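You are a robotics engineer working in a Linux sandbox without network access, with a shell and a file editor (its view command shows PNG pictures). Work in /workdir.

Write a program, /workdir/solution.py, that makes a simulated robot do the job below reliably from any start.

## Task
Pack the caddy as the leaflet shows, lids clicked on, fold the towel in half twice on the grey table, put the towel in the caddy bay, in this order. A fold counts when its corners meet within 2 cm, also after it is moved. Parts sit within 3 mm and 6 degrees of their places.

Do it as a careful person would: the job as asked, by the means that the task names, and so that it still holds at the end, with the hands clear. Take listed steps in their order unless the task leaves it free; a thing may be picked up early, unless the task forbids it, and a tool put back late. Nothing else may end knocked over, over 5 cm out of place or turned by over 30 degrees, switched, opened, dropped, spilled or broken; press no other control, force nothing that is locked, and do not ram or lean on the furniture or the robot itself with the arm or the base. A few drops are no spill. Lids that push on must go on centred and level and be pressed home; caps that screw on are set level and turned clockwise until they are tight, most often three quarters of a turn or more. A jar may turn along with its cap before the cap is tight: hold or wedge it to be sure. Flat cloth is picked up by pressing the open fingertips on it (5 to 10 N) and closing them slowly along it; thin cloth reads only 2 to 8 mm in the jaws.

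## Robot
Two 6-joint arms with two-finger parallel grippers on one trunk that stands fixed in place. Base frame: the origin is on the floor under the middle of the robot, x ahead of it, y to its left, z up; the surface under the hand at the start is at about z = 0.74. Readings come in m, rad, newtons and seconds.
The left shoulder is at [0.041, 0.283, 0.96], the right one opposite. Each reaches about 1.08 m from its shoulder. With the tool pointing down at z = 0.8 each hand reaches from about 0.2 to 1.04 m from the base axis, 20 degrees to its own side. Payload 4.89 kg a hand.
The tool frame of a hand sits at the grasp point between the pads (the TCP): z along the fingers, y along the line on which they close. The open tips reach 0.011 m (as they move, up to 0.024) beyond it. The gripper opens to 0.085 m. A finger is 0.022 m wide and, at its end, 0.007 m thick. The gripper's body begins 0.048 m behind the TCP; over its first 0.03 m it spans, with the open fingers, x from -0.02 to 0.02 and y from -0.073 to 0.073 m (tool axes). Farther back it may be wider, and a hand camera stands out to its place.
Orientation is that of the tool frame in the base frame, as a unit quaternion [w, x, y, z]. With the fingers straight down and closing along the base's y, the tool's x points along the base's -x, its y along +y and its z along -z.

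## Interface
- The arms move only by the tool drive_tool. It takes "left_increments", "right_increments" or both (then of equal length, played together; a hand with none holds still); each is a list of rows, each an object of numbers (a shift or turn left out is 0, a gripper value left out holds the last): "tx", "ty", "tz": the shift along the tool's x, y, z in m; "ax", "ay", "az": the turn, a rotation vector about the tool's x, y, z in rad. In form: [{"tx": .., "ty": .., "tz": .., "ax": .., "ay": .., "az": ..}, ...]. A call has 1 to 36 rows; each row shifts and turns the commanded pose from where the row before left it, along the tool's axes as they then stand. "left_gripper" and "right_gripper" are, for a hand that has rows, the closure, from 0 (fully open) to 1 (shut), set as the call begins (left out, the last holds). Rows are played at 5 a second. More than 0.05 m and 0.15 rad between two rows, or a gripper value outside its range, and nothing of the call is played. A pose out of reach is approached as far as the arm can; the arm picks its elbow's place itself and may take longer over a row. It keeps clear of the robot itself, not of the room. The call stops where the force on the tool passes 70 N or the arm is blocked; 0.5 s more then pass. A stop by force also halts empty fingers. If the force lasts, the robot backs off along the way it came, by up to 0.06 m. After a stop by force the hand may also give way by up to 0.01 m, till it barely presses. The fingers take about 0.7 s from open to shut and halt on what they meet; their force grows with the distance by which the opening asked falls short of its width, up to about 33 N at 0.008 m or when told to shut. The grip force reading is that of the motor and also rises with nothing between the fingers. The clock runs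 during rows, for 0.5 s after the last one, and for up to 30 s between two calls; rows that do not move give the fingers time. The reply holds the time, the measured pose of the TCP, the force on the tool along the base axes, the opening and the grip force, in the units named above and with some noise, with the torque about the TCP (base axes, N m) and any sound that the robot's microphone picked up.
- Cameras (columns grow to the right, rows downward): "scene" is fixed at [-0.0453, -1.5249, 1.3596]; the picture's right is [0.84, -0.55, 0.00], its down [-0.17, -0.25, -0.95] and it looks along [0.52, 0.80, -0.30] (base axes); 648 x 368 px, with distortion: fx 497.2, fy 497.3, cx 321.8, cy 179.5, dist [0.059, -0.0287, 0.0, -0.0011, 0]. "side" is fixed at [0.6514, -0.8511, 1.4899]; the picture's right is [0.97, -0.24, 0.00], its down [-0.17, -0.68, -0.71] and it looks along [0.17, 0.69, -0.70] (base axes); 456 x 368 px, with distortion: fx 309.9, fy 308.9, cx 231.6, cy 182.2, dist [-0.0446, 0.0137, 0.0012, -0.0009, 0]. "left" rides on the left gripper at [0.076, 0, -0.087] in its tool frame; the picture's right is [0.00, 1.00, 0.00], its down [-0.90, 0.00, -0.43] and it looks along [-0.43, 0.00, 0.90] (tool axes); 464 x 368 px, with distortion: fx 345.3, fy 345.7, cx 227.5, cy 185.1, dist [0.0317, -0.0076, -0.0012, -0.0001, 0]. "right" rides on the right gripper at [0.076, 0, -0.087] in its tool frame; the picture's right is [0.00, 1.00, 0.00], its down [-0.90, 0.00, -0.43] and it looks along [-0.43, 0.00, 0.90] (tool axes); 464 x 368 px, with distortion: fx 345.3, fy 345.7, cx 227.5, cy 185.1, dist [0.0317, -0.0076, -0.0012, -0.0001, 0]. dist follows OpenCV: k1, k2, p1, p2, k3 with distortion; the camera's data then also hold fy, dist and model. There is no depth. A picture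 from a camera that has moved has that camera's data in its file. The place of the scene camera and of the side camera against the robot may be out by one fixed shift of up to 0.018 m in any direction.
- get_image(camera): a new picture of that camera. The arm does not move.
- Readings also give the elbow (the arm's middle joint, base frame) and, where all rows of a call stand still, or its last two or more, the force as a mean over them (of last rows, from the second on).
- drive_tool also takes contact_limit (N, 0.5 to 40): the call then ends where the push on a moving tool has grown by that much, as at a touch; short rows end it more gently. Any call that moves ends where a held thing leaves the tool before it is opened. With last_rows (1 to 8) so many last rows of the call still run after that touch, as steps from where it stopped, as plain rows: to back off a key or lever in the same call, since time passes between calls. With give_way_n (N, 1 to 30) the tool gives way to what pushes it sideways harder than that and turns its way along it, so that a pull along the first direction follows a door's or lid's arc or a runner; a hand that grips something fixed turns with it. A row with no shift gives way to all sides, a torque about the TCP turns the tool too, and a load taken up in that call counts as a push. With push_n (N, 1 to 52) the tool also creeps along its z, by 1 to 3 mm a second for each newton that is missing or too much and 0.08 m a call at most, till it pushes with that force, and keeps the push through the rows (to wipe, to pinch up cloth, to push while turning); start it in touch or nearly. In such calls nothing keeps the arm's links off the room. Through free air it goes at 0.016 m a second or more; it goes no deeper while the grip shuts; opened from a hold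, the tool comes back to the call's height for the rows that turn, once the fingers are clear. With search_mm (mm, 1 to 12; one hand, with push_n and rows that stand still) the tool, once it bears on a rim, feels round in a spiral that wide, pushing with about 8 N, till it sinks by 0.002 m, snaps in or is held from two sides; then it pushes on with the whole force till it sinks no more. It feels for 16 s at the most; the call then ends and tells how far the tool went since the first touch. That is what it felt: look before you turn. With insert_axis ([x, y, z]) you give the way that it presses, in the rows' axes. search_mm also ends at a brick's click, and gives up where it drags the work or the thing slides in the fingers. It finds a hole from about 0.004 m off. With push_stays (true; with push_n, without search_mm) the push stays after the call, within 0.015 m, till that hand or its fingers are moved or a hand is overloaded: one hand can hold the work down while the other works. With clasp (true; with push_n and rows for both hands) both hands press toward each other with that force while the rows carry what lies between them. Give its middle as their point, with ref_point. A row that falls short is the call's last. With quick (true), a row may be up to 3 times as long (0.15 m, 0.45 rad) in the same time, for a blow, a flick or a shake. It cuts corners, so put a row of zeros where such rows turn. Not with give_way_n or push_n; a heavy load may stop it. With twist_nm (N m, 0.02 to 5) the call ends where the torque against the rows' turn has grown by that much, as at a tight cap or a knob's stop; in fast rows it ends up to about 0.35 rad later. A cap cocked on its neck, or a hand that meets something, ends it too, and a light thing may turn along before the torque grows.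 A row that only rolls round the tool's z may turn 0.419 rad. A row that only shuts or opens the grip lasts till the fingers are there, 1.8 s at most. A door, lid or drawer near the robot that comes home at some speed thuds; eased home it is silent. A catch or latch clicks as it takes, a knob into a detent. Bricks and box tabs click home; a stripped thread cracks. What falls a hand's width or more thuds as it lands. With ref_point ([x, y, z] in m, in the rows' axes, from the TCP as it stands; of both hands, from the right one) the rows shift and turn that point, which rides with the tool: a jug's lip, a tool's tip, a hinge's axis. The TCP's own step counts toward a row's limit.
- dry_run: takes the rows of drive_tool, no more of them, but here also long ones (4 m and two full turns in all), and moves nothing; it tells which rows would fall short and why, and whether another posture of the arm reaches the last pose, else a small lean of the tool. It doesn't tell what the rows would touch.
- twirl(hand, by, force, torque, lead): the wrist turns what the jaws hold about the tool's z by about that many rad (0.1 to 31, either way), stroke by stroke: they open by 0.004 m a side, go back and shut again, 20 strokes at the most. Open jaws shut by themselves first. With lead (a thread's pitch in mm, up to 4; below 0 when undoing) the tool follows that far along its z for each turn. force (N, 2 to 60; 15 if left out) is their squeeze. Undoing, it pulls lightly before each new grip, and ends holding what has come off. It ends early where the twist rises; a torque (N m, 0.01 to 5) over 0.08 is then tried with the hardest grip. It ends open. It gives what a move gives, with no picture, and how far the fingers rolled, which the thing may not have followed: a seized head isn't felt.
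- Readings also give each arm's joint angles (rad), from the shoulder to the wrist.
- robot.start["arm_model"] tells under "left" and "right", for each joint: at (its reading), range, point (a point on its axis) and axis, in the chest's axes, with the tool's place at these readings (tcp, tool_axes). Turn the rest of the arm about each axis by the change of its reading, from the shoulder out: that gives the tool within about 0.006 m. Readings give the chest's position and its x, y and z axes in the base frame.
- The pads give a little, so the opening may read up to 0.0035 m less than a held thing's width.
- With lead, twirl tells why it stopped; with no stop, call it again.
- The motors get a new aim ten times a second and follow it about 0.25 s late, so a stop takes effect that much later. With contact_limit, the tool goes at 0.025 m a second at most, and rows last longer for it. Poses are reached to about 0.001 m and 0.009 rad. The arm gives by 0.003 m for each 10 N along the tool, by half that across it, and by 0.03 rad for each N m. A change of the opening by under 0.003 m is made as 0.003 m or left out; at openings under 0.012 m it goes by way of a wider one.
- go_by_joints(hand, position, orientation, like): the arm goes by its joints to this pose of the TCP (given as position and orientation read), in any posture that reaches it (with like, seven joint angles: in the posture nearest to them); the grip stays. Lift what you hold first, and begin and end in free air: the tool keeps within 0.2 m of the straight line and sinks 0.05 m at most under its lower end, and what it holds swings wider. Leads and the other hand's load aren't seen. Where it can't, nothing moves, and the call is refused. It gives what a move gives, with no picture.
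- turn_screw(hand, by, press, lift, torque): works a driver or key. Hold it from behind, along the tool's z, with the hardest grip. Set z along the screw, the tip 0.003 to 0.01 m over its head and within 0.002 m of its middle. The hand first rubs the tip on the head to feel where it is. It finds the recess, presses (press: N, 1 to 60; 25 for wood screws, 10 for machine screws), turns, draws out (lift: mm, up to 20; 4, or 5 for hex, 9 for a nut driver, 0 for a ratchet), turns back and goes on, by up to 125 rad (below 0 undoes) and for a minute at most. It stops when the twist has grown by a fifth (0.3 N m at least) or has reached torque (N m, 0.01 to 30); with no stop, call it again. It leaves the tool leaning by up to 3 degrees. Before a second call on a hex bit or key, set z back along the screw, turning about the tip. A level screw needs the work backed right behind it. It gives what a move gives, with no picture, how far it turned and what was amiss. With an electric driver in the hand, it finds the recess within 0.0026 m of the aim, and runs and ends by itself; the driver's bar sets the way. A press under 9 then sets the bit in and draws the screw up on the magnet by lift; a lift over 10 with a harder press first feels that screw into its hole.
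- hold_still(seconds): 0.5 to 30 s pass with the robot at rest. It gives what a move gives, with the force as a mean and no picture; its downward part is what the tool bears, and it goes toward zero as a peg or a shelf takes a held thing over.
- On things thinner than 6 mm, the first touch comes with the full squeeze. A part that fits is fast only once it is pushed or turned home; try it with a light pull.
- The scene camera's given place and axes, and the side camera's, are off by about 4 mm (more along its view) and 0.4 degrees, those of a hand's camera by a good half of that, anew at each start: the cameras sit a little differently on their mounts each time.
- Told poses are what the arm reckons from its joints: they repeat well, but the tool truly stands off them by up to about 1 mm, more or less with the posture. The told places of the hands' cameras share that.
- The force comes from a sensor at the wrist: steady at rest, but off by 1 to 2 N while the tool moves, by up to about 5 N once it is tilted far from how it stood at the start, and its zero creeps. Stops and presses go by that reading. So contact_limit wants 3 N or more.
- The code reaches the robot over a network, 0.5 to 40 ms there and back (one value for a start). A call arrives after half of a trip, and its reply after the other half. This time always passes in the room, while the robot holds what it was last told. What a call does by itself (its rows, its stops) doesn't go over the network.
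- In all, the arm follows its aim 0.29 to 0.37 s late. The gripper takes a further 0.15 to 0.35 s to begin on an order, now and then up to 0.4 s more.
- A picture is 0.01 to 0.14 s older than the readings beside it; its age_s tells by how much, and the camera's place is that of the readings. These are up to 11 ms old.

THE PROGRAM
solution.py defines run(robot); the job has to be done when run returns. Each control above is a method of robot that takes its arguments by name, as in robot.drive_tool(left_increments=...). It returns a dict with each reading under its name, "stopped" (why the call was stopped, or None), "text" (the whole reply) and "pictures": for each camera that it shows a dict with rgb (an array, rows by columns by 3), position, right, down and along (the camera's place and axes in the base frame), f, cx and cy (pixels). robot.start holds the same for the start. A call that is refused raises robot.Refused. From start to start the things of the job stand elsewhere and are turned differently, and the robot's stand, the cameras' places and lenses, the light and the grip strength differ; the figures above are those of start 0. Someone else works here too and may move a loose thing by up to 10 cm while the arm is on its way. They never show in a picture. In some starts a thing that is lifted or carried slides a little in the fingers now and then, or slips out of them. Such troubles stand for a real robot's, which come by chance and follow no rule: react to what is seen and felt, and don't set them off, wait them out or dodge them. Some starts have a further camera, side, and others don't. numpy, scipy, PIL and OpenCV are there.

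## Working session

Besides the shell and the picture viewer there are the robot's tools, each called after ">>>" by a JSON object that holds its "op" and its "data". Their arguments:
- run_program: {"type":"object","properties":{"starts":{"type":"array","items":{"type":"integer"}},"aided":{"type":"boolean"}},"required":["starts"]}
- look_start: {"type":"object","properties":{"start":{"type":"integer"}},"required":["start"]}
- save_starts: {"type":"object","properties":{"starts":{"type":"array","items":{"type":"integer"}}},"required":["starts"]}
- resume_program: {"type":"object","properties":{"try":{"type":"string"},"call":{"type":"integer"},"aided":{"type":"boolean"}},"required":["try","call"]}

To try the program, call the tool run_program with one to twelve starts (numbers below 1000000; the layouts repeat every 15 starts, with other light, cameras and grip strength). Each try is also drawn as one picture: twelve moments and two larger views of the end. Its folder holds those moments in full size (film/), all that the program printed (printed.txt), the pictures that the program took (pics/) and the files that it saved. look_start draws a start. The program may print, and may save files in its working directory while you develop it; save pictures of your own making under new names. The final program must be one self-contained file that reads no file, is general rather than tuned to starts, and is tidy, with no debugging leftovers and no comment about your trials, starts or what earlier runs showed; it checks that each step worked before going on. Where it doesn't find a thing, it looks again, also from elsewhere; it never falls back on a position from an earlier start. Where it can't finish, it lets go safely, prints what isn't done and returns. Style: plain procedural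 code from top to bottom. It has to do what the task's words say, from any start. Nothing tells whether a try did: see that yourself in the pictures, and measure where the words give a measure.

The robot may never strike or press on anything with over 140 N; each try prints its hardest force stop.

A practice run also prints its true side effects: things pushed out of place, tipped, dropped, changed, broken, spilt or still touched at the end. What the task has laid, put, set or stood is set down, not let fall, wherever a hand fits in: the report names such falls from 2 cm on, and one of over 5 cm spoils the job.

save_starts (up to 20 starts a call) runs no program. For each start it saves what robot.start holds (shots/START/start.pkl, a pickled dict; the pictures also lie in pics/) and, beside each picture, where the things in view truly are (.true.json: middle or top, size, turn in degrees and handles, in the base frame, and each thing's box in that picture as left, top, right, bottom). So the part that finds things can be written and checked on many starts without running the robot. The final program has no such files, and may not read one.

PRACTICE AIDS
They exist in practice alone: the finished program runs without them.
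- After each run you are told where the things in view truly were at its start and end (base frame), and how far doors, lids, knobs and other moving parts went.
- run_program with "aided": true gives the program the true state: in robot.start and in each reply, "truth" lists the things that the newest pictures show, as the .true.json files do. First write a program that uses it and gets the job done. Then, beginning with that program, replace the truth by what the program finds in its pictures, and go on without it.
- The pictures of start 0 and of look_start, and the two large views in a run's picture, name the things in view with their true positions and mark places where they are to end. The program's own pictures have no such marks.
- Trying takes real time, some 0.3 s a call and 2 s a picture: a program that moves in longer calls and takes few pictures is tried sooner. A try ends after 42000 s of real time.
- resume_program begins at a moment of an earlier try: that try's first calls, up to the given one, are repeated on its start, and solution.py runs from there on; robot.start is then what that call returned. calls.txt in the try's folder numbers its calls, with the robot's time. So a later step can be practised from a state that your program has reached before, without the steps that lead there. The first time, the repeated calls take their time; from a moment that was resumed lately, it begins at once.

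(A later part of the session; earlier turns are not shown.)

View /workdir/v/m2.png

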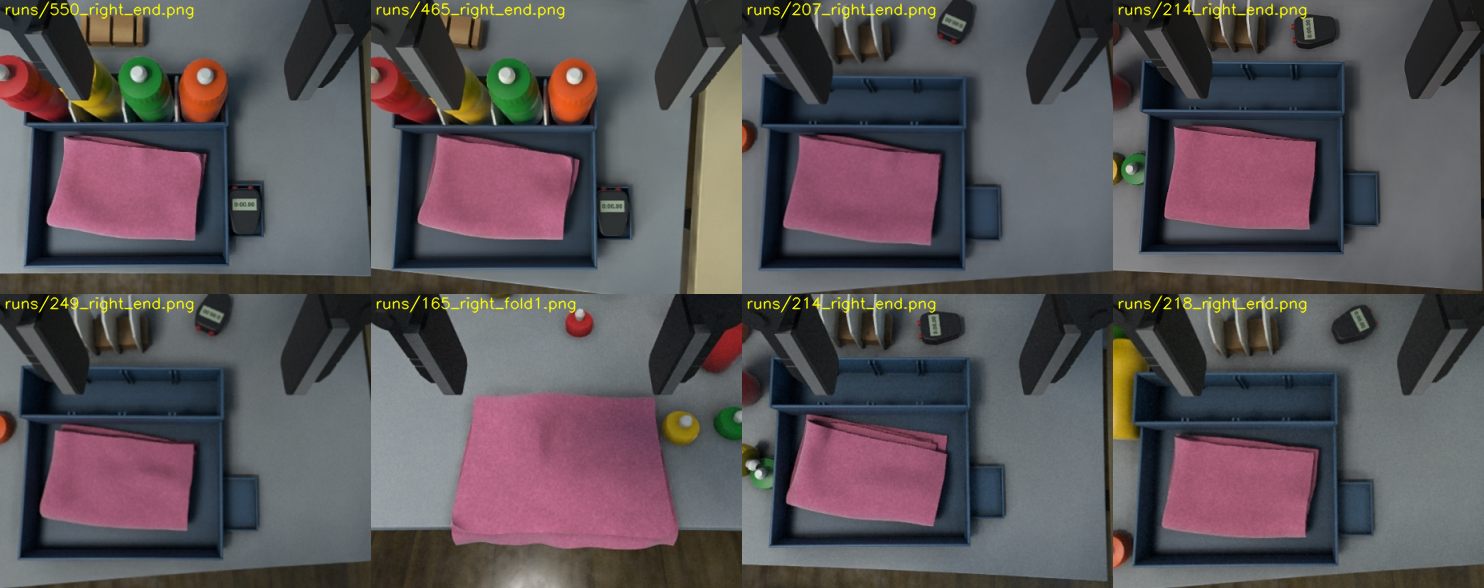

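```bash
cd /workdir && ls && md5sum final_033.py solution.py final.py && wc -l final_033.py
```

```text
__pycache__
build.sh
cases.py
cases19.py
diag.py
e1.py
e10.py
e11.py
e2.py
e3.py
e4.py
e5.py
e6.py
e7.py
e8.py
e9.py
e_towel_looped.py
e_towel_turnover.py
emb.py
ev33.py
fake.py
final.py
final_026.py
final_033.py
final_before_wrap.py
geo.py
lint.py
mont.py
noted.py
off.py
pics
pk.py
runs
shots
solution.py
src
src_bak_019
src_bak_020
src_bak_021
src_bak_022
src_bak_024
src_bak_026
src_bak_033
src_v1
start0
sub.py
t_acc.py
t_c.py
t_cb.py
t_cm.py
t_dr.py
t_e.py
t_ear.py
t_ear2.py
t_ear3.py
t_f.py
t_g.py
t_h.py
t_h2.py
t_hv.py
t_j.py
t_k.py
t_l.py
t_loop.py
t_m.py
t_model.py
t_n.py
t_o.py
t_pack.py
t_pd.py
t_plan.py
t_q.py
t_r.py
t_s.py
t_towel.py
t_u.py
t_v.py
t_vis.py
t_w.py
t_x.py
t_y.py
t_z.py
tc.py
tl.sh
v
6c33226e32c07ce0c7e727df230d66d5  final_033.py
e90dd8c4cc18d4ea20e5c1fe934691c2  solution.py
8a1176eb024998eb6d7beb5e75f1942d  final.py
2384 final_033.py
```

```bash
cd /workdir && cp final_033.py solution.py && md5sum solution.py && cat build.sh && ls -la src && head -20 src/x1[2-6].py && cat ev33.py
```

```text
6c33226e32c07ce0c7e727df230d66d5  solution.py
#!/bin/bash
cd /workdir
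cat src/a_head.py src/b_motion.py src/c_vision.py src/d_pack.py src/d2_rescue.py src/d3_steps.py src/e_towel.py src/z_run.py > noted.py
grep -vE '^\s*(note|peek)\(' noted.py > final.py
cat noted.py src/dev.py $@ > solution.py
python3 -m py_compile solution.py final.py
total 220
drwxr-xr-x  2 agent agent  4096 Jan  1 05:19 .
drwxr-xr-x 17 agent agent  4096 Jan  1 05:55 ..
-rw-r--r--  1 agent agent  7634 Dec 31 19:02 a_head.py
-rw-r--r--  1 agent agent  4370 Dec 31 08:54 b_motion.py
-rw-r--r--  1 agent agent 27032 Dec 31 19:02 c_vision.py
-rw-r--r--  1 agent agent 18473 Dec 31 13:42 d2_rescue.py
-rw-r--r--  1 agent agent  3924 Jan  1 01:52 d3_steps.py
-rw-r--r--  1 agent agent 31026 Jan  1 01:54 d_pack.py
-rw-r--r--  1 agent agent  3661 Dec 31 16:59 dev.py
-rw-r--r--  1 agent agent 23995 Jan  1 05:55 e_towel.py
-rw-r--r--  1 agent agent  1127 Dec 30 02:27 x1.py
-rw-r--r--  1 agent agent   737 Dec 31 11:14 x10.py
-rw-r--r--  1 agent agent  3540 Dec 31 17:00 x11.py
-rw-r--r--  1 agent agent   969 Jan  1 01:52 x12.py
-rw-r--r--  1 agent agent  1390 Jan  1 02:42 x13.py
-rw-r--r--  1 agent agent   554 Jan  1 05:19 x14.py
-rw-r--r--  1 agent agent  1379 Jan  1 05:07 x15.py
-rw-r--r--  1 agent agent  1559 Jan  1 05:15 x16.py
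-rw-r--r--  1 agent agent  1121 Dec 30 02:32 x2.py
-rw-r--r--  1 agent agent  4388 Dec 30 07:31 x3.py
-rw-r--r--  1 agent agent  2454 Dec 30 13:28 x4.py
-rw-r--r--  1 agent agent   622 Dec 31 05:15 x5.py
-rw-r--r--  1 agent agent  4364 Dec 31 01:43 x6.py
-rw-r--r--  1 agent agent  2317 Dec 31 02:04 x7.py
-rw-r--r--  1 agent agent  1963 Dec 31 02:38 x8.py
-rw-r--r--  1 agent agent  1026 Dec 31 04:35 x9.py
-rw-r--r--  1 agent agent  3212 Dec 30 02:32 x_base.py
-rw-r--r--  1 agent agent  1121 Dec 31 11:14 x_st.py
-rw-r--r--  1 agent agent  1116 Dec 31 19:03 z_run.py
==> src/x12.py <==
def _run(robot):
    state.clear()
    state.update(robot=robot, reply=robot.start, heard="", white={}, mount={hand: np.zeros(6) for hand in HANDS},
                 racked=[], failed=[], filled=[-PITCH,0.0], fallen={}, loose={}, stowed=set(), mouth={}, towel=[], held=None, pinching=set())
    p=pose_of('right'); print('pose',p)
    state['held']={"hand":"right","thing":DIVIDER,"opening":0.017,"tilt":length(p[3:5])}
    ang=p[5]
    state['caddy']=np.array([*(p[:2]-placed((0,0,ang),(ROW_X,PITCH))),ang]); print('caddy',state['caddy'])
    def tr(tag):
        r=robot.r.get_image(camera='scene')
        for x in r['truth']:
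            if 'divider' in x['name'] or 'bay' in x['name']: print(tag,{a:b for a,b in x.items() if a not in('box','size')})
    try:
        s=lower_divider(slot(PITCH),ROW_TOP); print('short',s); tr('released')
        print('pressed',press_divider(slot(PITCH))); tr('pressed')
    except Trouble as t: print('trouble',t); tr('trouble')

==> src/x13.py <==
def _run(robot):
    state.clear()
    state.update(robot=robot, reply=robot.start, heard="", white={}, mount={hand: np.zeros(6) for hand in HANDS},
                 racked=[], failed=[], filled=[], fallen={}, loose={}, stowed=set(), mouth={}, towel=[], held=None, pinching=set())
    def tr(tag):
        r=robot.r.get_image(camera='scene'); cv2.imwrite('t_%s.png'%tag,r['pictures']['scene']['rgb'][:,:,::-1])
        t=[x for x in r['truth'] if x['name']=='towel'][0]; c=np.array(t['own_corners'])
        print(tag,np.round(1000*(c-[0,0,TABLE])).astype(int).tolist(),'3d',round(1000*length(c[:,None]-c).max()),'top',t['top_z'])
        b=[x for x in r['truth'] if x['name']=='caddy bay'][0]
        state['caddy']=np.array([*b['top'][:2],(b['yaw']+90)*DEGREE])
        return c
    c=tr('start'); a=state['caddy'][2]
    tip=c[np.argmax(c[:,2])]
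    for tag,ins,push,n in (('p8',0.010,8,3),('p25',0.008,25,25)):
        spot=tip[:2]+placed((0,0,a),(-ins,ins))
        move('right',cloth_pose('right',spot,0.2,a-np.pi/2),cloth_pose('right',spot,0.055,a-np.pi/2),opening=0.0,rest=1)
        feel('right',cloth_pose('right',spot,0.004,a-np.pi/2),5.0)
        wait(['right'],n,push_n=push); print('tips',tips_of('right'),reading('right','force')); tr(tag+'on')
        move('right',cloth_pose('right',spot,0.12,a-np.pi/2),step=0.01,rest=5); tr(tag+'off')
    wait(['right'],15); tr('later')

==> src/x14.py <==

def _run(robot):
    state.clear()
    state.update(robot=robot, reply=robot.start, heard="", white={}, mount={hand: np.zeros(6) for hand in HANDS},
                 racked=[], failed=[], filled=[], fallen={}, loose={}, stowed=set(), mouth={}, towel=[], held=None,
                 pinching=set())
    state['variant']=int(robot.start['pictures']['left']['rgb'].astype(int).sum())%2
    try:
        take_stock()
        print('PACKED variant',state['variant']); CAP[0]=470; _dt()
    except Trouble as t: print('STOPPED',t)
    except SystemExit: pass

==> src/x15.py <==

def _init(robot):
    state.clear()
    state.update(robot=robot, reply=robot.start, heard="", white={}, mount={hand: np.zeros(6) for hand in HANDS},
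                 racked=[], failed=[], filled=[], fallen={}, loose={}, stowed=set(), mouth={}, towel=[], held=None, pinching=set(HANDS))
    state['edge']=0.5958; state['middle']=tips_of('left')[1]-0.38
def tr(tag):
    r=state['robot'].r.get_image(camera='scene'); cv2.imwrite('t_%s.png'%tag,r['pictures']['scene']['rgb'][:,:,::-1])
    t=[x for x in r['truth'] if x['name']=='towel']
    c=np.array(t[0]['own_corners']) if t else np.zeros((4,3))
    _bi.print(tag,np.round(1000*(c-[0,0,TABLE])).astype(int).tolist(),[(np.round(reading(h,'force'),1).tolist(),round(float(reading(h,'opening'))*1000,1)) for h in HANDS])
def _run(robot):
    _init(robot)
    span=DIAGONAL-2*BITE-0.018; y=state['middle']+span/2-0.11; edge=state['edge']; yaws=(-30,30)
    haul({hand: [over(hand, 0.12)] for hand in HANDS})
    haul(abreast(span, y, yaws, [(edge + 0.05, 0.34, 0), (edge - 0.08, 0.34, 0),(edge-0.08,0.2,0)]), rest=3); tr('s0')
    for more in (8,16,22,28,34,40):
        follow(abreast(span+more/1000, y, yaws, [(edge - 0.08, 0.2, 0)]),step=0.004, rest=3); tr('s%d'%more)
        if max(abs(reading(h,'force')[1]) for h in HANDS)>4: break
    follow(abreast(span, y, yaws, [(edge - 0.08, 0.2, 0)]),step=0.004, rest=3); tr('back')

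==> src/x16.py <==

def _init(robot):
    state.clear()
    state.update(robot=robot, reply=robot.start, heard="", white={}, mount={hand: np.zeros(6) for hand in HANDS},
                 racked=[], failed=[], filled=[], fallen={}, loose={}, stowed=set(), mouth={}, towel=[], held=None, pinching=set(HANDS))
    state['edge']=0.5958; state['middle']=tips_of('left')[1]-0.38
def tr(tag):
    r=state['robot'].r.get_image(camera='scene'); cv2.imwrite('t_%s.png'%tag,r['pictures']['scene']['rgb'][:,:,::-1])
    t=[x for x in r['truth'] if x['name']=='towel']
    c=np.array(t[0]['own_corners']) if t else np.zeros((4,3))
    _bi.print(tag,np.round(1000*(c-[0,0,TABLE])).astype(int).tolist(),[(np.round(reading(h,'force'),1).tolist(),round(float(reading(h,'opening'))*1000,1)) for h in HANDS])
def _run(robot):
    _init(robot)
    span=DIAGONAL-2*BITE-0.018; y=state['middle']+span/2-0.11; edge=state['edge']; yaws=(-30,30)
    haul({hand: [over(hand, 0.12)] for hand in HANDS})
    haul(abreast(span, y, yaws, [(edge + 0.05, 0.34, 0), (edge - 0.08, 0.34, 0),(edge-0.08,0.2,0)]), rest=3); tr('s0')
    def go(tag,more=0,yl=-30,yr=30,zl=0.2,zr=0.2):
        sp=np.sqrt((span+more/1000)**2-(zl-zr)**2)
        follow({'left':[cloth_pose('left',(edge-0.08,y+sp/2),zl,yl*DEGREE)],'right':[cloth_pose('right',(edge-0.08,y-sp/2),zr,yr*DEGREE)]},step=0.02,rest=3); tr(tag)
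    go('slack40',-40); go('slack90',-90); go('back')
import numpy as np
D={144:([.714,-.498],[[.842,-.429],[.843,-.496],[.844,-.564]],[.69,-.663],[[.842,-.395],[.842,-.463],[.845,-.53],[.844,-.598]],[[0.772,-0.61,0.759],[0.771,-0.606,0.753],[0.774,-0.603,0.747],[0.774,-0.608,0.767]]),
145:([.73,-.34],[[.861,-.276],[.858,-.344],[.856,-.412]],[.701,-.503],[[.86,-.241],[.859,-.311],[.857,-.378],[.856,-.446]],[[0.783,-0.455,0.758],[0.783,-0.443,0.752],[0.784,-0.446,0.747],[0.782,-0.447,0.775]]),
146:([.737,-.308],[[.863,-.235],[.865,-.302],[.868,-.371]],[.717,-.473],[[.861,-.201],[.865,-.269],[.867,-.337],[.869,-.405]],[[0.797,-0.407,0.77],[0.799,-0.408,0.747],[0.796,-0.413,0.752],[0.797,-0.406,0.761]]),
147:([.72,-.371],[[.84,-.288],[.847,-.356],[.856,-.423]],[.714,-.537],[[.835,-.255],[.844,-.322],[.852,-.388],[.858,-.456]],[[0.788,-0.475,0.759],[0.792,-0.468,0.754],[0.793,-0.468,0.747],[0.788,-0.462,0.775]]),
148:([.731,-.451],[[.858,-.38],[.859,-.448],[.862,-.516]],[.709,-.614],[[.857,-.345],[.859,-.414],[.859,-.482],[.862,-.549]],[[0.796,-0.55,0.747],[0.792,-0.551,0.771],[0.794,-0.556,0.758],[0.794,-0.551,0.753]]),
149:([.719,-.31],[[.846,-.238],[.848,-.306],[.85,-.374]],[.699,-.474],[[.844,-.205],[.847,-.272],[.849,-.34],[.851,-.408]],[[0.79,-0.404,0.753],[0.787,-0.411,0.756],[0.787,-0.411,0.762],[0.788,-0.417,0.751]]),
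150:([.73,-.371],[[.865,-.317],[.857,-.385],[.85,-.453]],[.685,-.53],[[.868,-.283],[.862,-.351],[.854,-.418],[.846,-.486]],[[0.769,-0.488,0.758],[0.772,-0.485,0.753],[0.775,-0.481,0.747],[0.773,-0.482,0.774]]),
151:([.729,-.416],[[.863,-.358],[.858,-.426],[.852,-.494]],[.69,-.576],[[.865,-.324],[.861,-.392],[.854,-.458],[.85,-.528]],[[0.778,-0.522,0.759],[0.78,-0.519,0.752],[0.782,-0.524,0.747],[0.777,-0.52,0.774]]),
153:([.735,-.447],[[.861,-.374],[.864,-.441],[.866,-.509]],[.716,-.611],[[.86,-.338],[.861,-.408],[.865,-.475],[.867,-.544]],[[0.798,-0.554,0.76],[0.798,-0.547,0.753],[0.8,-0.546,0.747],[0.796,-0.546,0.776]]),
154:([.735,-.448],[[.863,-.38],[.864,-.448],[.863,-.516]],[.711,-.612],[[.863,-.345],[.863,-.413],[.863,-.481],[.864,-.55]],[[0.788,-0.557,0.761],[0.792,-0.553,0.756],[0.793,-0.555,0.747],[0.79,-0.547,0.776]]),
155:([.74,-.31],[[.869,-.242],[.869,-.31],[.869,-.378]],[.713,-.474],[[.869,-.208],[.87,-.276],[.869,-.343],[.868,-.413]],[[0.797,-0.408,0.768],[0.801,-0.412,0.747],[0.793,-0.415,0.752],[0.79,-0.412,0.761]])}
for s,(bay,dv,w,b,c) in D.items():
    bay,dv,w,b,c=map(np.array,(bay,dv,w,b,c))
    v=dv[0]-dv[2]; v/=np.linalg.norm(v); u=np.array([v[1],-v[0]]); m=dv.mean(0)
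    be=[np.linalg.norm(b[k]-m-(1.5-k)*.068*v)*1000 for k in range(4)]
    we=np.linalg.norm(w-(m+(-.0253-.1286)*u-.1635*v))*1000
    d=c[:,None]-c
    print(s,'bottles',np.round(be,1),'watch %.1f'%we,'corners xy %.0f  3d %.0f'%(1000*np.linalg.norm(d[...,:2],axis=-1).max(),1000*np.linalg.norm(d,axis=-1).max()))
```

```bash
cd /workdir && wc -l src/e_towel.py && sed -n 1,420p src/e_towel.py
```

```text
477 src/e_towel.py
# ---------------------------------------------------------------- handling cloth

def cloth_pose(hand, point, height, yaw, lean=(0.0, 0.0), opening=0.004):
    """The pose with the fingertips at a height over a table point, leaning outward as far as the reach needs."""
    pose = np.array([*point[:2], TABLE + height, *lean, yaw])
    outward = unit(pose[:2] - PAN_AXIS[hand][:2])
    for _ in range(50):
        if spare_reach(hand, backed(pose, tip_reach(opening))) >= 0.012:
            break
        pose[3:5] += DEGREE * outward
    return within_reach(hand, backed(pose, tip_reach(opening)), 0.008)


def level_pose(point, height, roll, opening):
    """The nearly level pose, one finger over the other, with the lower fingertip at a height over a table point."""
    middle = np.array([*point, TABLE + height]) + opening / 2 * np.array([np.cos(LEVEL), 0.0, np.sin(LEVEL)])
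    return backed(np.array([*middle, LEVEL, 0.0, roll]), tip_reach(opening))


def holding_hem(hem, roll, layers=0, opening=AJAR):
    """The pose of a hand that has the towel's hem between its fingers, over so many layers of cloth."""
    return level_pose(hem + (HEM_DEPTH, 0.0), 0.0105 + layers * LAYER, roll, opening)


def over(hand, height):
    """The hand's pose with the fingertips at least this high."""
    return cloth_pose(hand, tips_of(hand), max(height, tips_of(hand)[2] - TABLE), pose_of(hand)[5])


def stand_by(hand):
    """Where a hand waits while the other works on the towel."""
    return pose_at((0.47, state["middle"] + 0.05 + SIDE[hand] * 0.4, 1.02), -SIDE[hand] * 55 * DEGREE, 20 * DEGREE)


def alone(hand, *poses, opening=FULL_OPENING):
    """Bring one empty hand through poses over the towel while the other stands by."""
    other = HANDS[hand == "left"]
    move_hands({hand: [over(hand, 0.2), *poses], other: [over(other, 0.2)] + [stand_by(other)] * len(poses)},
               openings={hand: opening, other: FULL_OPENING}, rest=1)


def survey(hand, point, height, tilt=0.0):
    """One hand's view of the towel from over a point."""
    alone(hand, cloth_pose(hand, np.array(point), height, 0.0, (tilt, 0.0)))
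    return look(hand)


def nudge(hand, spot, by):
    """Draw the towel away from the robot, or toward it, with a fingertip."""
    alone(hand, *(cloth_pose(hand, spot, height, 0.0) for height in (0.07, 0.03)), opening=0.0)
    feel(hand, cloth_pose(hand, spot, -0.001, 0.0), 4.0)
    follow({hand: [shifted(pose_of(hand), (by, 0.0, 0.0))]}, step=0.006, push_n=5)


def edge_near(hand, point, way, aside):
    """Where the hand's camera sees the towel's edge stand out farthest against a direction, near a point."""
    points, seen = towel_outline(look(hand))
    ahead, across = relative((*point, bearing(way)), points).T
    near = seen & (np.abs(ahead) < 0.045) & (np.abs(across) < aside)
    if not near.any():
        raise Trouble("the towel isn't where it was seen")
    return points[near & (ahead < ahead[near].min() + 0.0015)].mean(0)


def pinch(hand, point, way, about, bite, aside=0.03):
    """Pinch the towel at a point of its edge: one finger holds it down while the other sweeps the edge up against it.

    The way leads into the cloth, and the hand's yaw stays near the one given.
    """
    opening, yaw = bite + 0.016, about + wrapped(bearing(way) - np.pi / 2 - about, np.pi)
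    move(hand, over(hand, 0.13), cloth_pose(hand, point, 0.13, yaw), opening=FULL_OPENING, rest=1)
    edge = edge_near(hand, point, way, aside)
    note("close look", (edge - point) * 1000)

    def jaws(width, height, tilt=0.0):
        return cloth_pose(hand, edge + (bite - width / 2 * np.cos(tilt)) * way, height - width / 2 * np.sin(tilt),
                          yaw, tilt * way, width)

    move(hand, jaws(opening, 0.06), jaws(opening, 0.04), opening=opening)
    if not feel(hand, jaws(opening, 0.016), 6.0, 0.005):
        feel(hand, jaws(opening, -0.001), 6.0, 0.003)
    thick = tips_of(hand)[2] - TABLE
    note("pressed", thick, reading(hand, "force"))
    for width in np.linspace(opening, 0.0, 5)[int(thick < 0.0045):]:
        tilt = np.arcsin(np.clip((thick - 0.002) / (width + 0.007), 0.0, 0.4))
        follow({hand: [jaws(width, thick, tilt)]}, rest=1, push_n=7, openings={hand: width})
    state["pinching"].add(hand)
    peek("pinched")
    check_grips()


def take_hem(hems, rolls, opening):
    """Grip the towel by its faces where its hem overhangs the table: the lower finger goes under it and lifts it."""
    edge, paths = state["edge"] - 0.005, {}
    for hand, (x, y) in hems.items():
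        stops = ((x - 0.04, 0.03), (x - 0.035, -0.034), (edge, -0.034))
        paths[hand] = [over(hand, 0.12), cloth_pose(hand, (edge - 0.02, y), 0.14, rolls[hand], (LEVEL / 2, 0.0)),
                       *(level_pose((ahead, y), height, rolls[hand], opening) for ahead, height in stops)]
    move_hands(paths, openings=dict.fromkeys(hems, opening), step=0.03, rest=1)
    peek("under")
    move_hands({hand: [level_pose((edge, hem[1]), 0.0105, rolls[hand], opening),
                       holding_hem(hem, rolls[hand], opening=opening)] for hand, hem in hems.items()}, step=0.012)
    wait(hems, 1, AJAR)
    move_hands({hand: [holding_hem(hem, rolls[hand])] for hand, hem in hems.items()})
    wait(hems, 1, 0.0)
    state["pinching"] |= set(hems)
    peek("clasped", list(hems))
    check_grips()


def leave_hem(hands):
    state["pinching"] -= set(hands)
    wait(hands, 1, AJAR)
    peek("opened")
    move_hands({hand: [shifted(pose_of(hand), (-0.055, 0.0, 0.0))] for hand in hands}, step=0.014)


def check_grips():
    note("holding", [(hand, reading(hand, "opening"), reading(hand, "force")) for hand in state["pinching"]])
    if any(reading(hand, "opening") < 0.001 for hand in state["pinching"]):
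        raise Trouble("the towel isn't in the fingers")


def haul(paths, step=0.04, rest=0):
    """Move the hands that hold the towel."""
    if not follow(paths, step=step, rest=rest):
        raise Trouble("the towel slipped or caught: " + state["reply"]["stopped"])
    check_grips()


def unpinch(hands, away=(0.0, 0.0, 0.03), opening=0.05):
    state["pinching"] -= set(hands)
    wait(hands, 1, opening)
    move_hands({hand: [shifted(pose_of(hand), away)] for hand in hands}, step=0.015)


def lay_off():
    """Lay the towel on the table from whichever hand still holds it."""
    holding = [hand for hand in HANDS if hand in state["pinching"] and reading(hand, "opening") > 0.001][:1]
    for hand in state["pinching"] - set(holding):
        set_jaws(hand, 0.05)
    state["pinching"] = set(holding)
    for hand in holding:
        other, y = HANDS[hand == "left"], state["middle"]
        move(other, over(other, 0.2), stand_by(other))
        move(hand, over(hand, 0.5), cloth_pose(hand, (0.76, y - 0.04), 0.5, 0.0),
             cloth_pose(hand, (0.76, y + 0.22), 0.03, 0.0))
        unpinch([hand])


def abreast(span, y, yaws, stops):
    """Paths for both hands side by side; each stop is an x, a height and a tilt away from the robot."""
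    return {hand: [cloth_pose(hand, (x, y + SIDE[hand] * span / 2), height, yaw * DEGREE, (tilt * DEGREE, 0.0))
                   for x, height, tilt in stops] for hand, yaw in zip(HANDS, yaws)}


def drape(span, drop, y, yaws, hems, height):
    """Holding two corners a span apart, let the towel hang before the table, then draw it out over the edge.

    The hems are the x at which its lower end is to lie, on the left and on the right.
    """
    haul({hand: [over(hand, 0.12)] for hand in HANDS})
    edge, top = state["edge"], max(drop + 0.03, 0.34)
    haul(abreast(span, y, yaws, [(edge + 0.05, top, 0), (edge - 0.08, top, 0), (edge - 0.08, drop - 0.1, 0)]), rest=1)
    peek("hang2")
    haul({hand: abreast(span, y, yaws, [(edge + 0.1, drop / 2.5, 0), (hem + drop - 0.05, height + 0.02, 0),
                                        (hem + drop, height, 0)])[hand] for hand, hem in zip(HANDS, hems)}, 0.035)
    peek("draped")


# ---------------------------------------------------------------- spreading the towel

def pull_out(points):
    """Lift the towel out of the caddy by its middle and lay it on the table."""
    caddy = state["caddy"]
    spot = placed(caddy, np.clip(relative(caddy, points.mean(0)), (-0.05, -0.085), (0.02, 0.085)))
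    alone("right", *(cloth_pose("right", spot, height, caddy[2]) for height in (0.25, 0.08)), opening=0.06)
    feel("right", cloth_pose("right", spot, 0.004, caddy[2], opening=0.06), 6.0)
    for width in (0.04, 0.02, 0.0):
        wait(["right"], 2, width, push_n=7)
    state["pinching"].add("right")
    haul({"right": [over("right", 0.08), cloth_pose("right", spot - (0.04, 0.0), 0.5, 0.0)]}, 0.02)
    lay_off()


def inward(points, tip):
    """The way into the cloth from a corner of its outline."""
    return unit(unit(points[np.abs(length(points - tip) - 0.03) < 0.005] - tip).mean(0))


def flaw(corner):
    """How unlike a flat corner of the towel a corner of its outline is."""
    return abs(corner["angle"] - 88 * DEGREE) / 3 + 150 * corner["crooked"]


def first_corner(points, seen):
    """The tip to take the towel up by, and the way into the cloth: a flat corner, well in reach and not yet tried.

    One that hangs over the table's edge is drawn onto the table.
    """
    edge = state["edge"]

    def cost(corner):
        x, tried = corner["tip"][0], sum(length(corner["tip"] - tip) < 0.03 for tip in state["tried"])
        return flaw(corner) + 0.3 * (x < edge + 0.008) + 15 * max(0.0, x - 0.9) + 0.5 * tried

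    for _ in range(3):
        corners = towel_corners(points, seen)
        note("heap corners", [(corner["tip"], round(corner["angle"] / DEGREE), round(flaw(corner), 2), round(cost(corner), 2)) for corner in sorted(corners, key=cost)])
        tip = min(corners, key=cost)["tip"] if corners else points[np.argmax(points[:, 1])]
        if tip[0] > edge + 0.008:
            state["tried"].append(tip)
            return tip, inward(points, tip)
        nudge("left", np.maximum(tip + 0.12 * inward(points, tip), (edge + 0.03, -np.inf)), edge + 0.045 - tip[0])
        note("dragged", tip)
        points, seen = towel_outline(survey("left", (edge + 0.03, points[:, 1].mean()), 0.48))
    raise Trouble("no corner of the towel comes to lie on the table")


def trail():
    """Let the towel hang from the left hand and draw it out along the table; gives its outline and its trailing end."""
    y, here = state["middle"] + 0.06, tips_of("left")
    move("right", stand_by("right"))
    haul({"left": [over("left", 0.06), cloth_pose("left", (0.72, here[1] - 0.08), DIAGONAL + 0.01, 0.0),
                   cloth_pose("left", (0.7, y - 0.18), DIAGONAL + 0.01, 0.0)]}, rest=3)
    haul({"left": [cloth_pose("left", (0.7, y - 0.16), DIAGONAL - 0.05, 0.0),
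                   cloth_pose("left", (0.72, y - 0.07), DIAGONAL - 0.08, 0.0),
                   cloth_pose("left", (0.8, y + 0.25), 0.11, 0.0), cloth_pose("left", (0.82, y + 0.32), 0.04, 0.0)]})
    move("right", cloth_pose("right", (0.66, y - 0.07), 0.28, 0.0), rest=1)
    points, seen = towel_outline(look("right"))
    peek("trailed")
    return points, points[np.argmax(length(points - tips_of("left")[:2]) * seen)]


def lay_triangle(points, tip):
    """With the trailing end in the right hand, drape the towel over its diagonal.

    Gives its outline then, and the corners that lie clear on the robot's side of the diagonal, from the left hand on.
    """
    span = DIAGONAL - 2 * BITE - 0.018
    pinch("right", tip, inward(points, tip), 30 * DEGREE, BITE)
    drape(span, 0.21, state["middle"] + span / 2 - 0.11, (-30, 30), [state["edge"] + 0.05] * 2, 0.012)
    unpinch(["right"])
    held = tips_of("left")
    haul({"left": [cloth_pose("left", held, 0.02, 0.0, (0.0, -20 * DEGREE))],
          "right": [cloth_pose("right", (0.66, held[1] - 0.24), 0.28, 0.0)]}, rest=1)
    wait(["right"], 1, FULL_OPENING)
    points, seen = towel_outline(look("right"))
    note("triangle corners", [(corner["tip"], length(corner["tip"] - held[:2]), round(corner["angle"] / DEGREE), round(flaw(corner), 2)) for corner in towel_corners(points, seen)])
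    tips = [corner["tip"] for corner in towel_corners(points, seen) if flaw(corner) < 0.4
            and abs(corner["angle"] - np.pi / 2) < 12 * DEGREE
            and state["edge"] + 0.008 < corner["tip"][0] < held[0] - 0.1]
    return points, sorted(tips, key=lambda tip: length(tip - held[:2]))


def spread(points, seen):
    """Find two corners across the towel, from them the two of a short side, and lay it out by those.

    The short side must belong to the triangle's upper flap; under that flap it is bent and looks shorter.
    """
    tip, way = first_corner(points, seen)
    for _ in range(5):
        pinch("left", tip, way, 45 * DEGREE, BITE)
        points, tip = trail()
        note("trail length", length(tip - tips_of("left")[:2]), tip)
        if length(tip - tips_of("left")[:2]) > DIAGONAL - BITE - 0.04:
            points, tips = lay_triangle(points, tip)
            note("beneath", [length(tip - tips_of("left")[:2]) for tip in tips])
            if tips and 0.228 < length(tips[0] - tips_of("left")[:2]) < 0.27:
                break
            points, tip = (points, tips[-1]) if tips else trail()
        way = inward(points, tip)
        unpinch(["left"])
        move("right", stand_by("right"))
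    else:
        raise Trouble("can't make out a short side of the towel")
    inset, hem = BITE / np.sqrt(2), state["edge"] - OVERHANG - 0.002
    pinch("right", tips[0], inward(points, tips[0]), 60 * DEGREE, BITE)
    drape(TOWEL_WIDTH - 2 * inset - 0.006, TOWEL_LENGTH - inset, state["middle"], (60, 70), (hem - 0.014, hem), 0.012)
    unpinch(HANDS)


# ---------------------------------------------------------------- folding

def lies_open(points):
    """Whether the towel lies spread out, with a short side along the table's edge."""
    left, right = (points[np.argmax(points @ (-1, SIDE[hand]))] for hand in HANDS)
    area = cv2.contourArea(points.astype(np.float32)) / (TOWEL_LENGTH * TOWEL_WIDTH)
    note("near corners", left, right, length(left - right), "area", area)
    off = np.abs((left + right) / 2 - (state["edge"] - OVERHANG, state["middle"]))
    return (area > 0.72 and abs(length(left - right) - TOWEL_WIDTH + 0.01) < 0.03 and abs(left[0] - right[0]) < 0.045
            and np.all(off < (0.06, 0.05)))


def overhanging_corners():
    """See to it that the near hem of the open towel hangs flat and a little over the table's edge; gives its corners.

    It is seen aslant from the front, so that a hem that droops looks as long as it is.
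    """
    edge = state["edge"]
    for allowed in (0.007, 0.007, 0.009, 0.011, 0.013, 0.013):
        outline = towel_outline(survey("right", (edge - 0.16, state["middle"] + 0.005), 0.22, 15 * DEGREE))
        corners = {hand: square_corner(*outline, (-1, SIDE[hand])) + (0.005, 0.0) for hand in HANDS}
        note("hem corners", corners)
        peek("hem", ["right"])
        misses = np.array([edge - OVERHANG - 0.008 - corners[hand][0] for hand in HANDS])
        if max(np.abs(misses).max(), np.ptp(misses)) < allowed:
            if max(missing_tip(*outline, (-1, SIDE[hand])) for hand in HANDS) > 0.0175:
                raise Trouble("a corner of the towel is turned in")
            return corners
        for hand, miss in zip(HANDS, misses):
            if abs(miss) > 0.0035:
                leading = max(edge + (0.3 if miss > 0 else 0.02 - miss), corners[hand][0] + 0.02)
                nudge(hand, (leading, corners[hand][1] - SIDE[hand] * 0.03), miss)
    raise Trouble("the towel's hem doesn't come to lie over the table's edge")


def first_fold():
    """Take the near corners, draw the towel out by them, and bring them back over the other two."""
    corners = overhanging_corners()
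    y, edge, span = state["middle"], state["edge"], TOWEL_WIDTH - 2 * HEM_INSET
    take_hem({hand: corners[hand] - (0.0, SIDE[hand] * HEM_INSET) for hand in HANDS}, ROLLS, 0.065)
    longer = np.zeros(2)
    for allowed in (0.006, 0.008, 0.011):
        drape(span, TOWEL_LENGTH - HEM_DEPTH - 0.008, y, (-90, 90), edge - OVERHANG + 0.008 + longer, 0.035)
        haul(abreast(span, y, (-90, 90), [(edge + 0.3, 0.07, 0), (edge + 0.2, 0.125, 0), (edge + 0.125, 0.125, 0),
                                          (edge + 0.06, 0.1, 15), (edge + 0.015, 0.055, 40)]), 0.03, 1)
        seen = [(*towel_outline(look(hand)), (-1, SIDE[hand])) for hand in HANDS]
        if max(missing_tip(*corner) for corner in seen) > 0.013:
            raise Trouble("a corner of the towel is turned in")
        left, right = lower = np.array([square_corner(*corner, 0.03) for corner in seen])
        note("lower corners", lower.tolist())
        peek("back")
        misses = edge - OVERHANG - lower[:, 0]
        longer += np.clip(misses, -0.03, 0.03)
        if (max(np.abs(misses).max(), np.ptp(misses)) < allowed
                and abs(left[1] - right[1] - TOWEL_WIDTH - 0.003) < 0.014):
            break
    else:
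        raise Trouble("the towel doesn't come to lie straight")
    y, xs = right[1] + TOWEL_WIDTH / 2 + 0.001, lower[:, 0] + 0.002 - np.clip(longer, -0.008, 0.008)
    haul({hand: [holding_hem(np.array([x, y + SIDE[hand] * span / 2]), ROLLS[hand], 1)] for hand, x in zip(HANDS, xs)},
         0.015, 1)
    peek("over")
    leave_hem(HANDS)


def folded_corners(view, folds, facing=0.0, z=TABLE + LAYER):
    """Check the folded towel and give its outline's corners: near right, far right, far left, near left.

    Its hems lie at the near end when one faces along the heading given.
    """
    points, seen = towel_outline(view, z)
    frame = (0.0, 0.0, facing + wrapped(cv2.minAreaRect(points.astype(np.float32))[2] * DEGREE - facing, np.pi / 2))
    corners = placed(frame, [square_corner(relative(frame, points), seen, way)
                             for way in ((-1, -1), (1, -1), (1, 1), (-1, 1))])
    sides, width = length(corners - np.roll(corners, -1, 0)), TOWEL_WIDTH / folds
    ways = unit(corners[[1, 3]] - corners[0])
    ledges = [ledge(view, z, corners[0], *pair) for pair in (ways, ways[::-1])]
    note("rectangle", sides, "ledges", np.array(ledges), "angle", wrapped(frame[2] - facing) / DEGREE)
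    if np.any(np.abs(sides - (0.213, width + 0.008, 0.213, width - 0.007)) > (0.02, 0.025, 0.02, 0.03)):
        raise Trouble("the towel isn't folded in half")
    if np.hypot(*ledges) > 0.018:
        raise Trouble("the towel's corners don't meet")
    return corners


def second_fold(corners):
    """Turn the left half of the folded towel over onto the right half, like a page."""
    near_right, far_right, far_left, near_left = corners
    leftward, away = unit(near_left - near_right), unit(far_left - near_left)
    inset, depth = 0.036, 0.022
    move("right", over("right", 0.3))
    take_hem({"left": near_left - inset * leftward}, {"left": np.pi / 2}, 0.07)
    if reading("left", "opening") > 0.00525:
        leave_hem(["left"])
        inset += 0.016
        take_hem({"left": near_left - inset * leftward}, {"left": np.pi / 2}, 0.07)
    for bite in (0.04, 0.046, 0.052):
        pinch("right", far_left - depth * away, -leftward, 0.0, bite, 0.006)
        if reading("right", "opening") > 0.0055:
            break
        unpinch(["right"], opening=bite + 0.025)
    else:
        raise Trouble("can't pinch both layers of the towel")
    goals = {"left": holding_hem(near_right + (inset + 0.008) * leftward - 0.004 * away, -np.pi / 2, 2),
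             "right": cloth_pose("right", far_right - depth * away + (bite - 0.005) * leftward, 0.024,
                                 pose_of("right")[5], 15 * DEGREE * leftward)}
    paths = {}
    for hand, goal in goals.items():
        start = pose_of(hand)
        bow = np.array([-0.008 * (hand == "right"), 0.0, 0.39 * abs(goal[1] - start[1]), 0.0, 0.0, 0.0])
        paths[hand] = []
        for angle in np.linspace(0, np.pi, 13)[1:]:
            pose = start + (1 - np.cos(angle)) / 2 * (goal - start) + np.sin(angle) * bow
            pose[5] = start[5] + angle / np.pi * (goal - start)[5]
            paths[hand].append(pose)
    haul(paths, rest=1)
    peek("over")
    unpinch(["right"], (*(-0.055 * leftward), 0.02), bite + 0.01)
    move("right", over("right", 0.15))
    peek("far let go", ["right"])
    leave_hem(["left"])


def stow_towel(corners):
    """Take the folded towel by its hem and draw it over the wall into the bay, the same side up."""
    caddy, inset = state["caddy"], 0.03
    take_hem({"right": corners[0] + inset * unit(corners[3] - corners[0])}, {"right": -np.pi / 2}, 0.08)
    if reading("right", "opening") < 0.0079:
        raise Trouble("not all four layers of the towel reach its corner")
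    y, lean = tips_of("right")[1], 40 * DEGREE * heading(caddy[2] + np.pi / 2)

    def in_bay(along, height, share):
        point = placed(caddy, (TOWEL_WIDTH / 4 - 0.005 - inset, along))
        return cloth_pose("right", point, height, caddy[2], share * lean)

    low = 0.02
    while clearance(obstacles(), "right", in_bay(-0.073, low, 1.0), 0.032) < 0.003:
        low += 0.002
```

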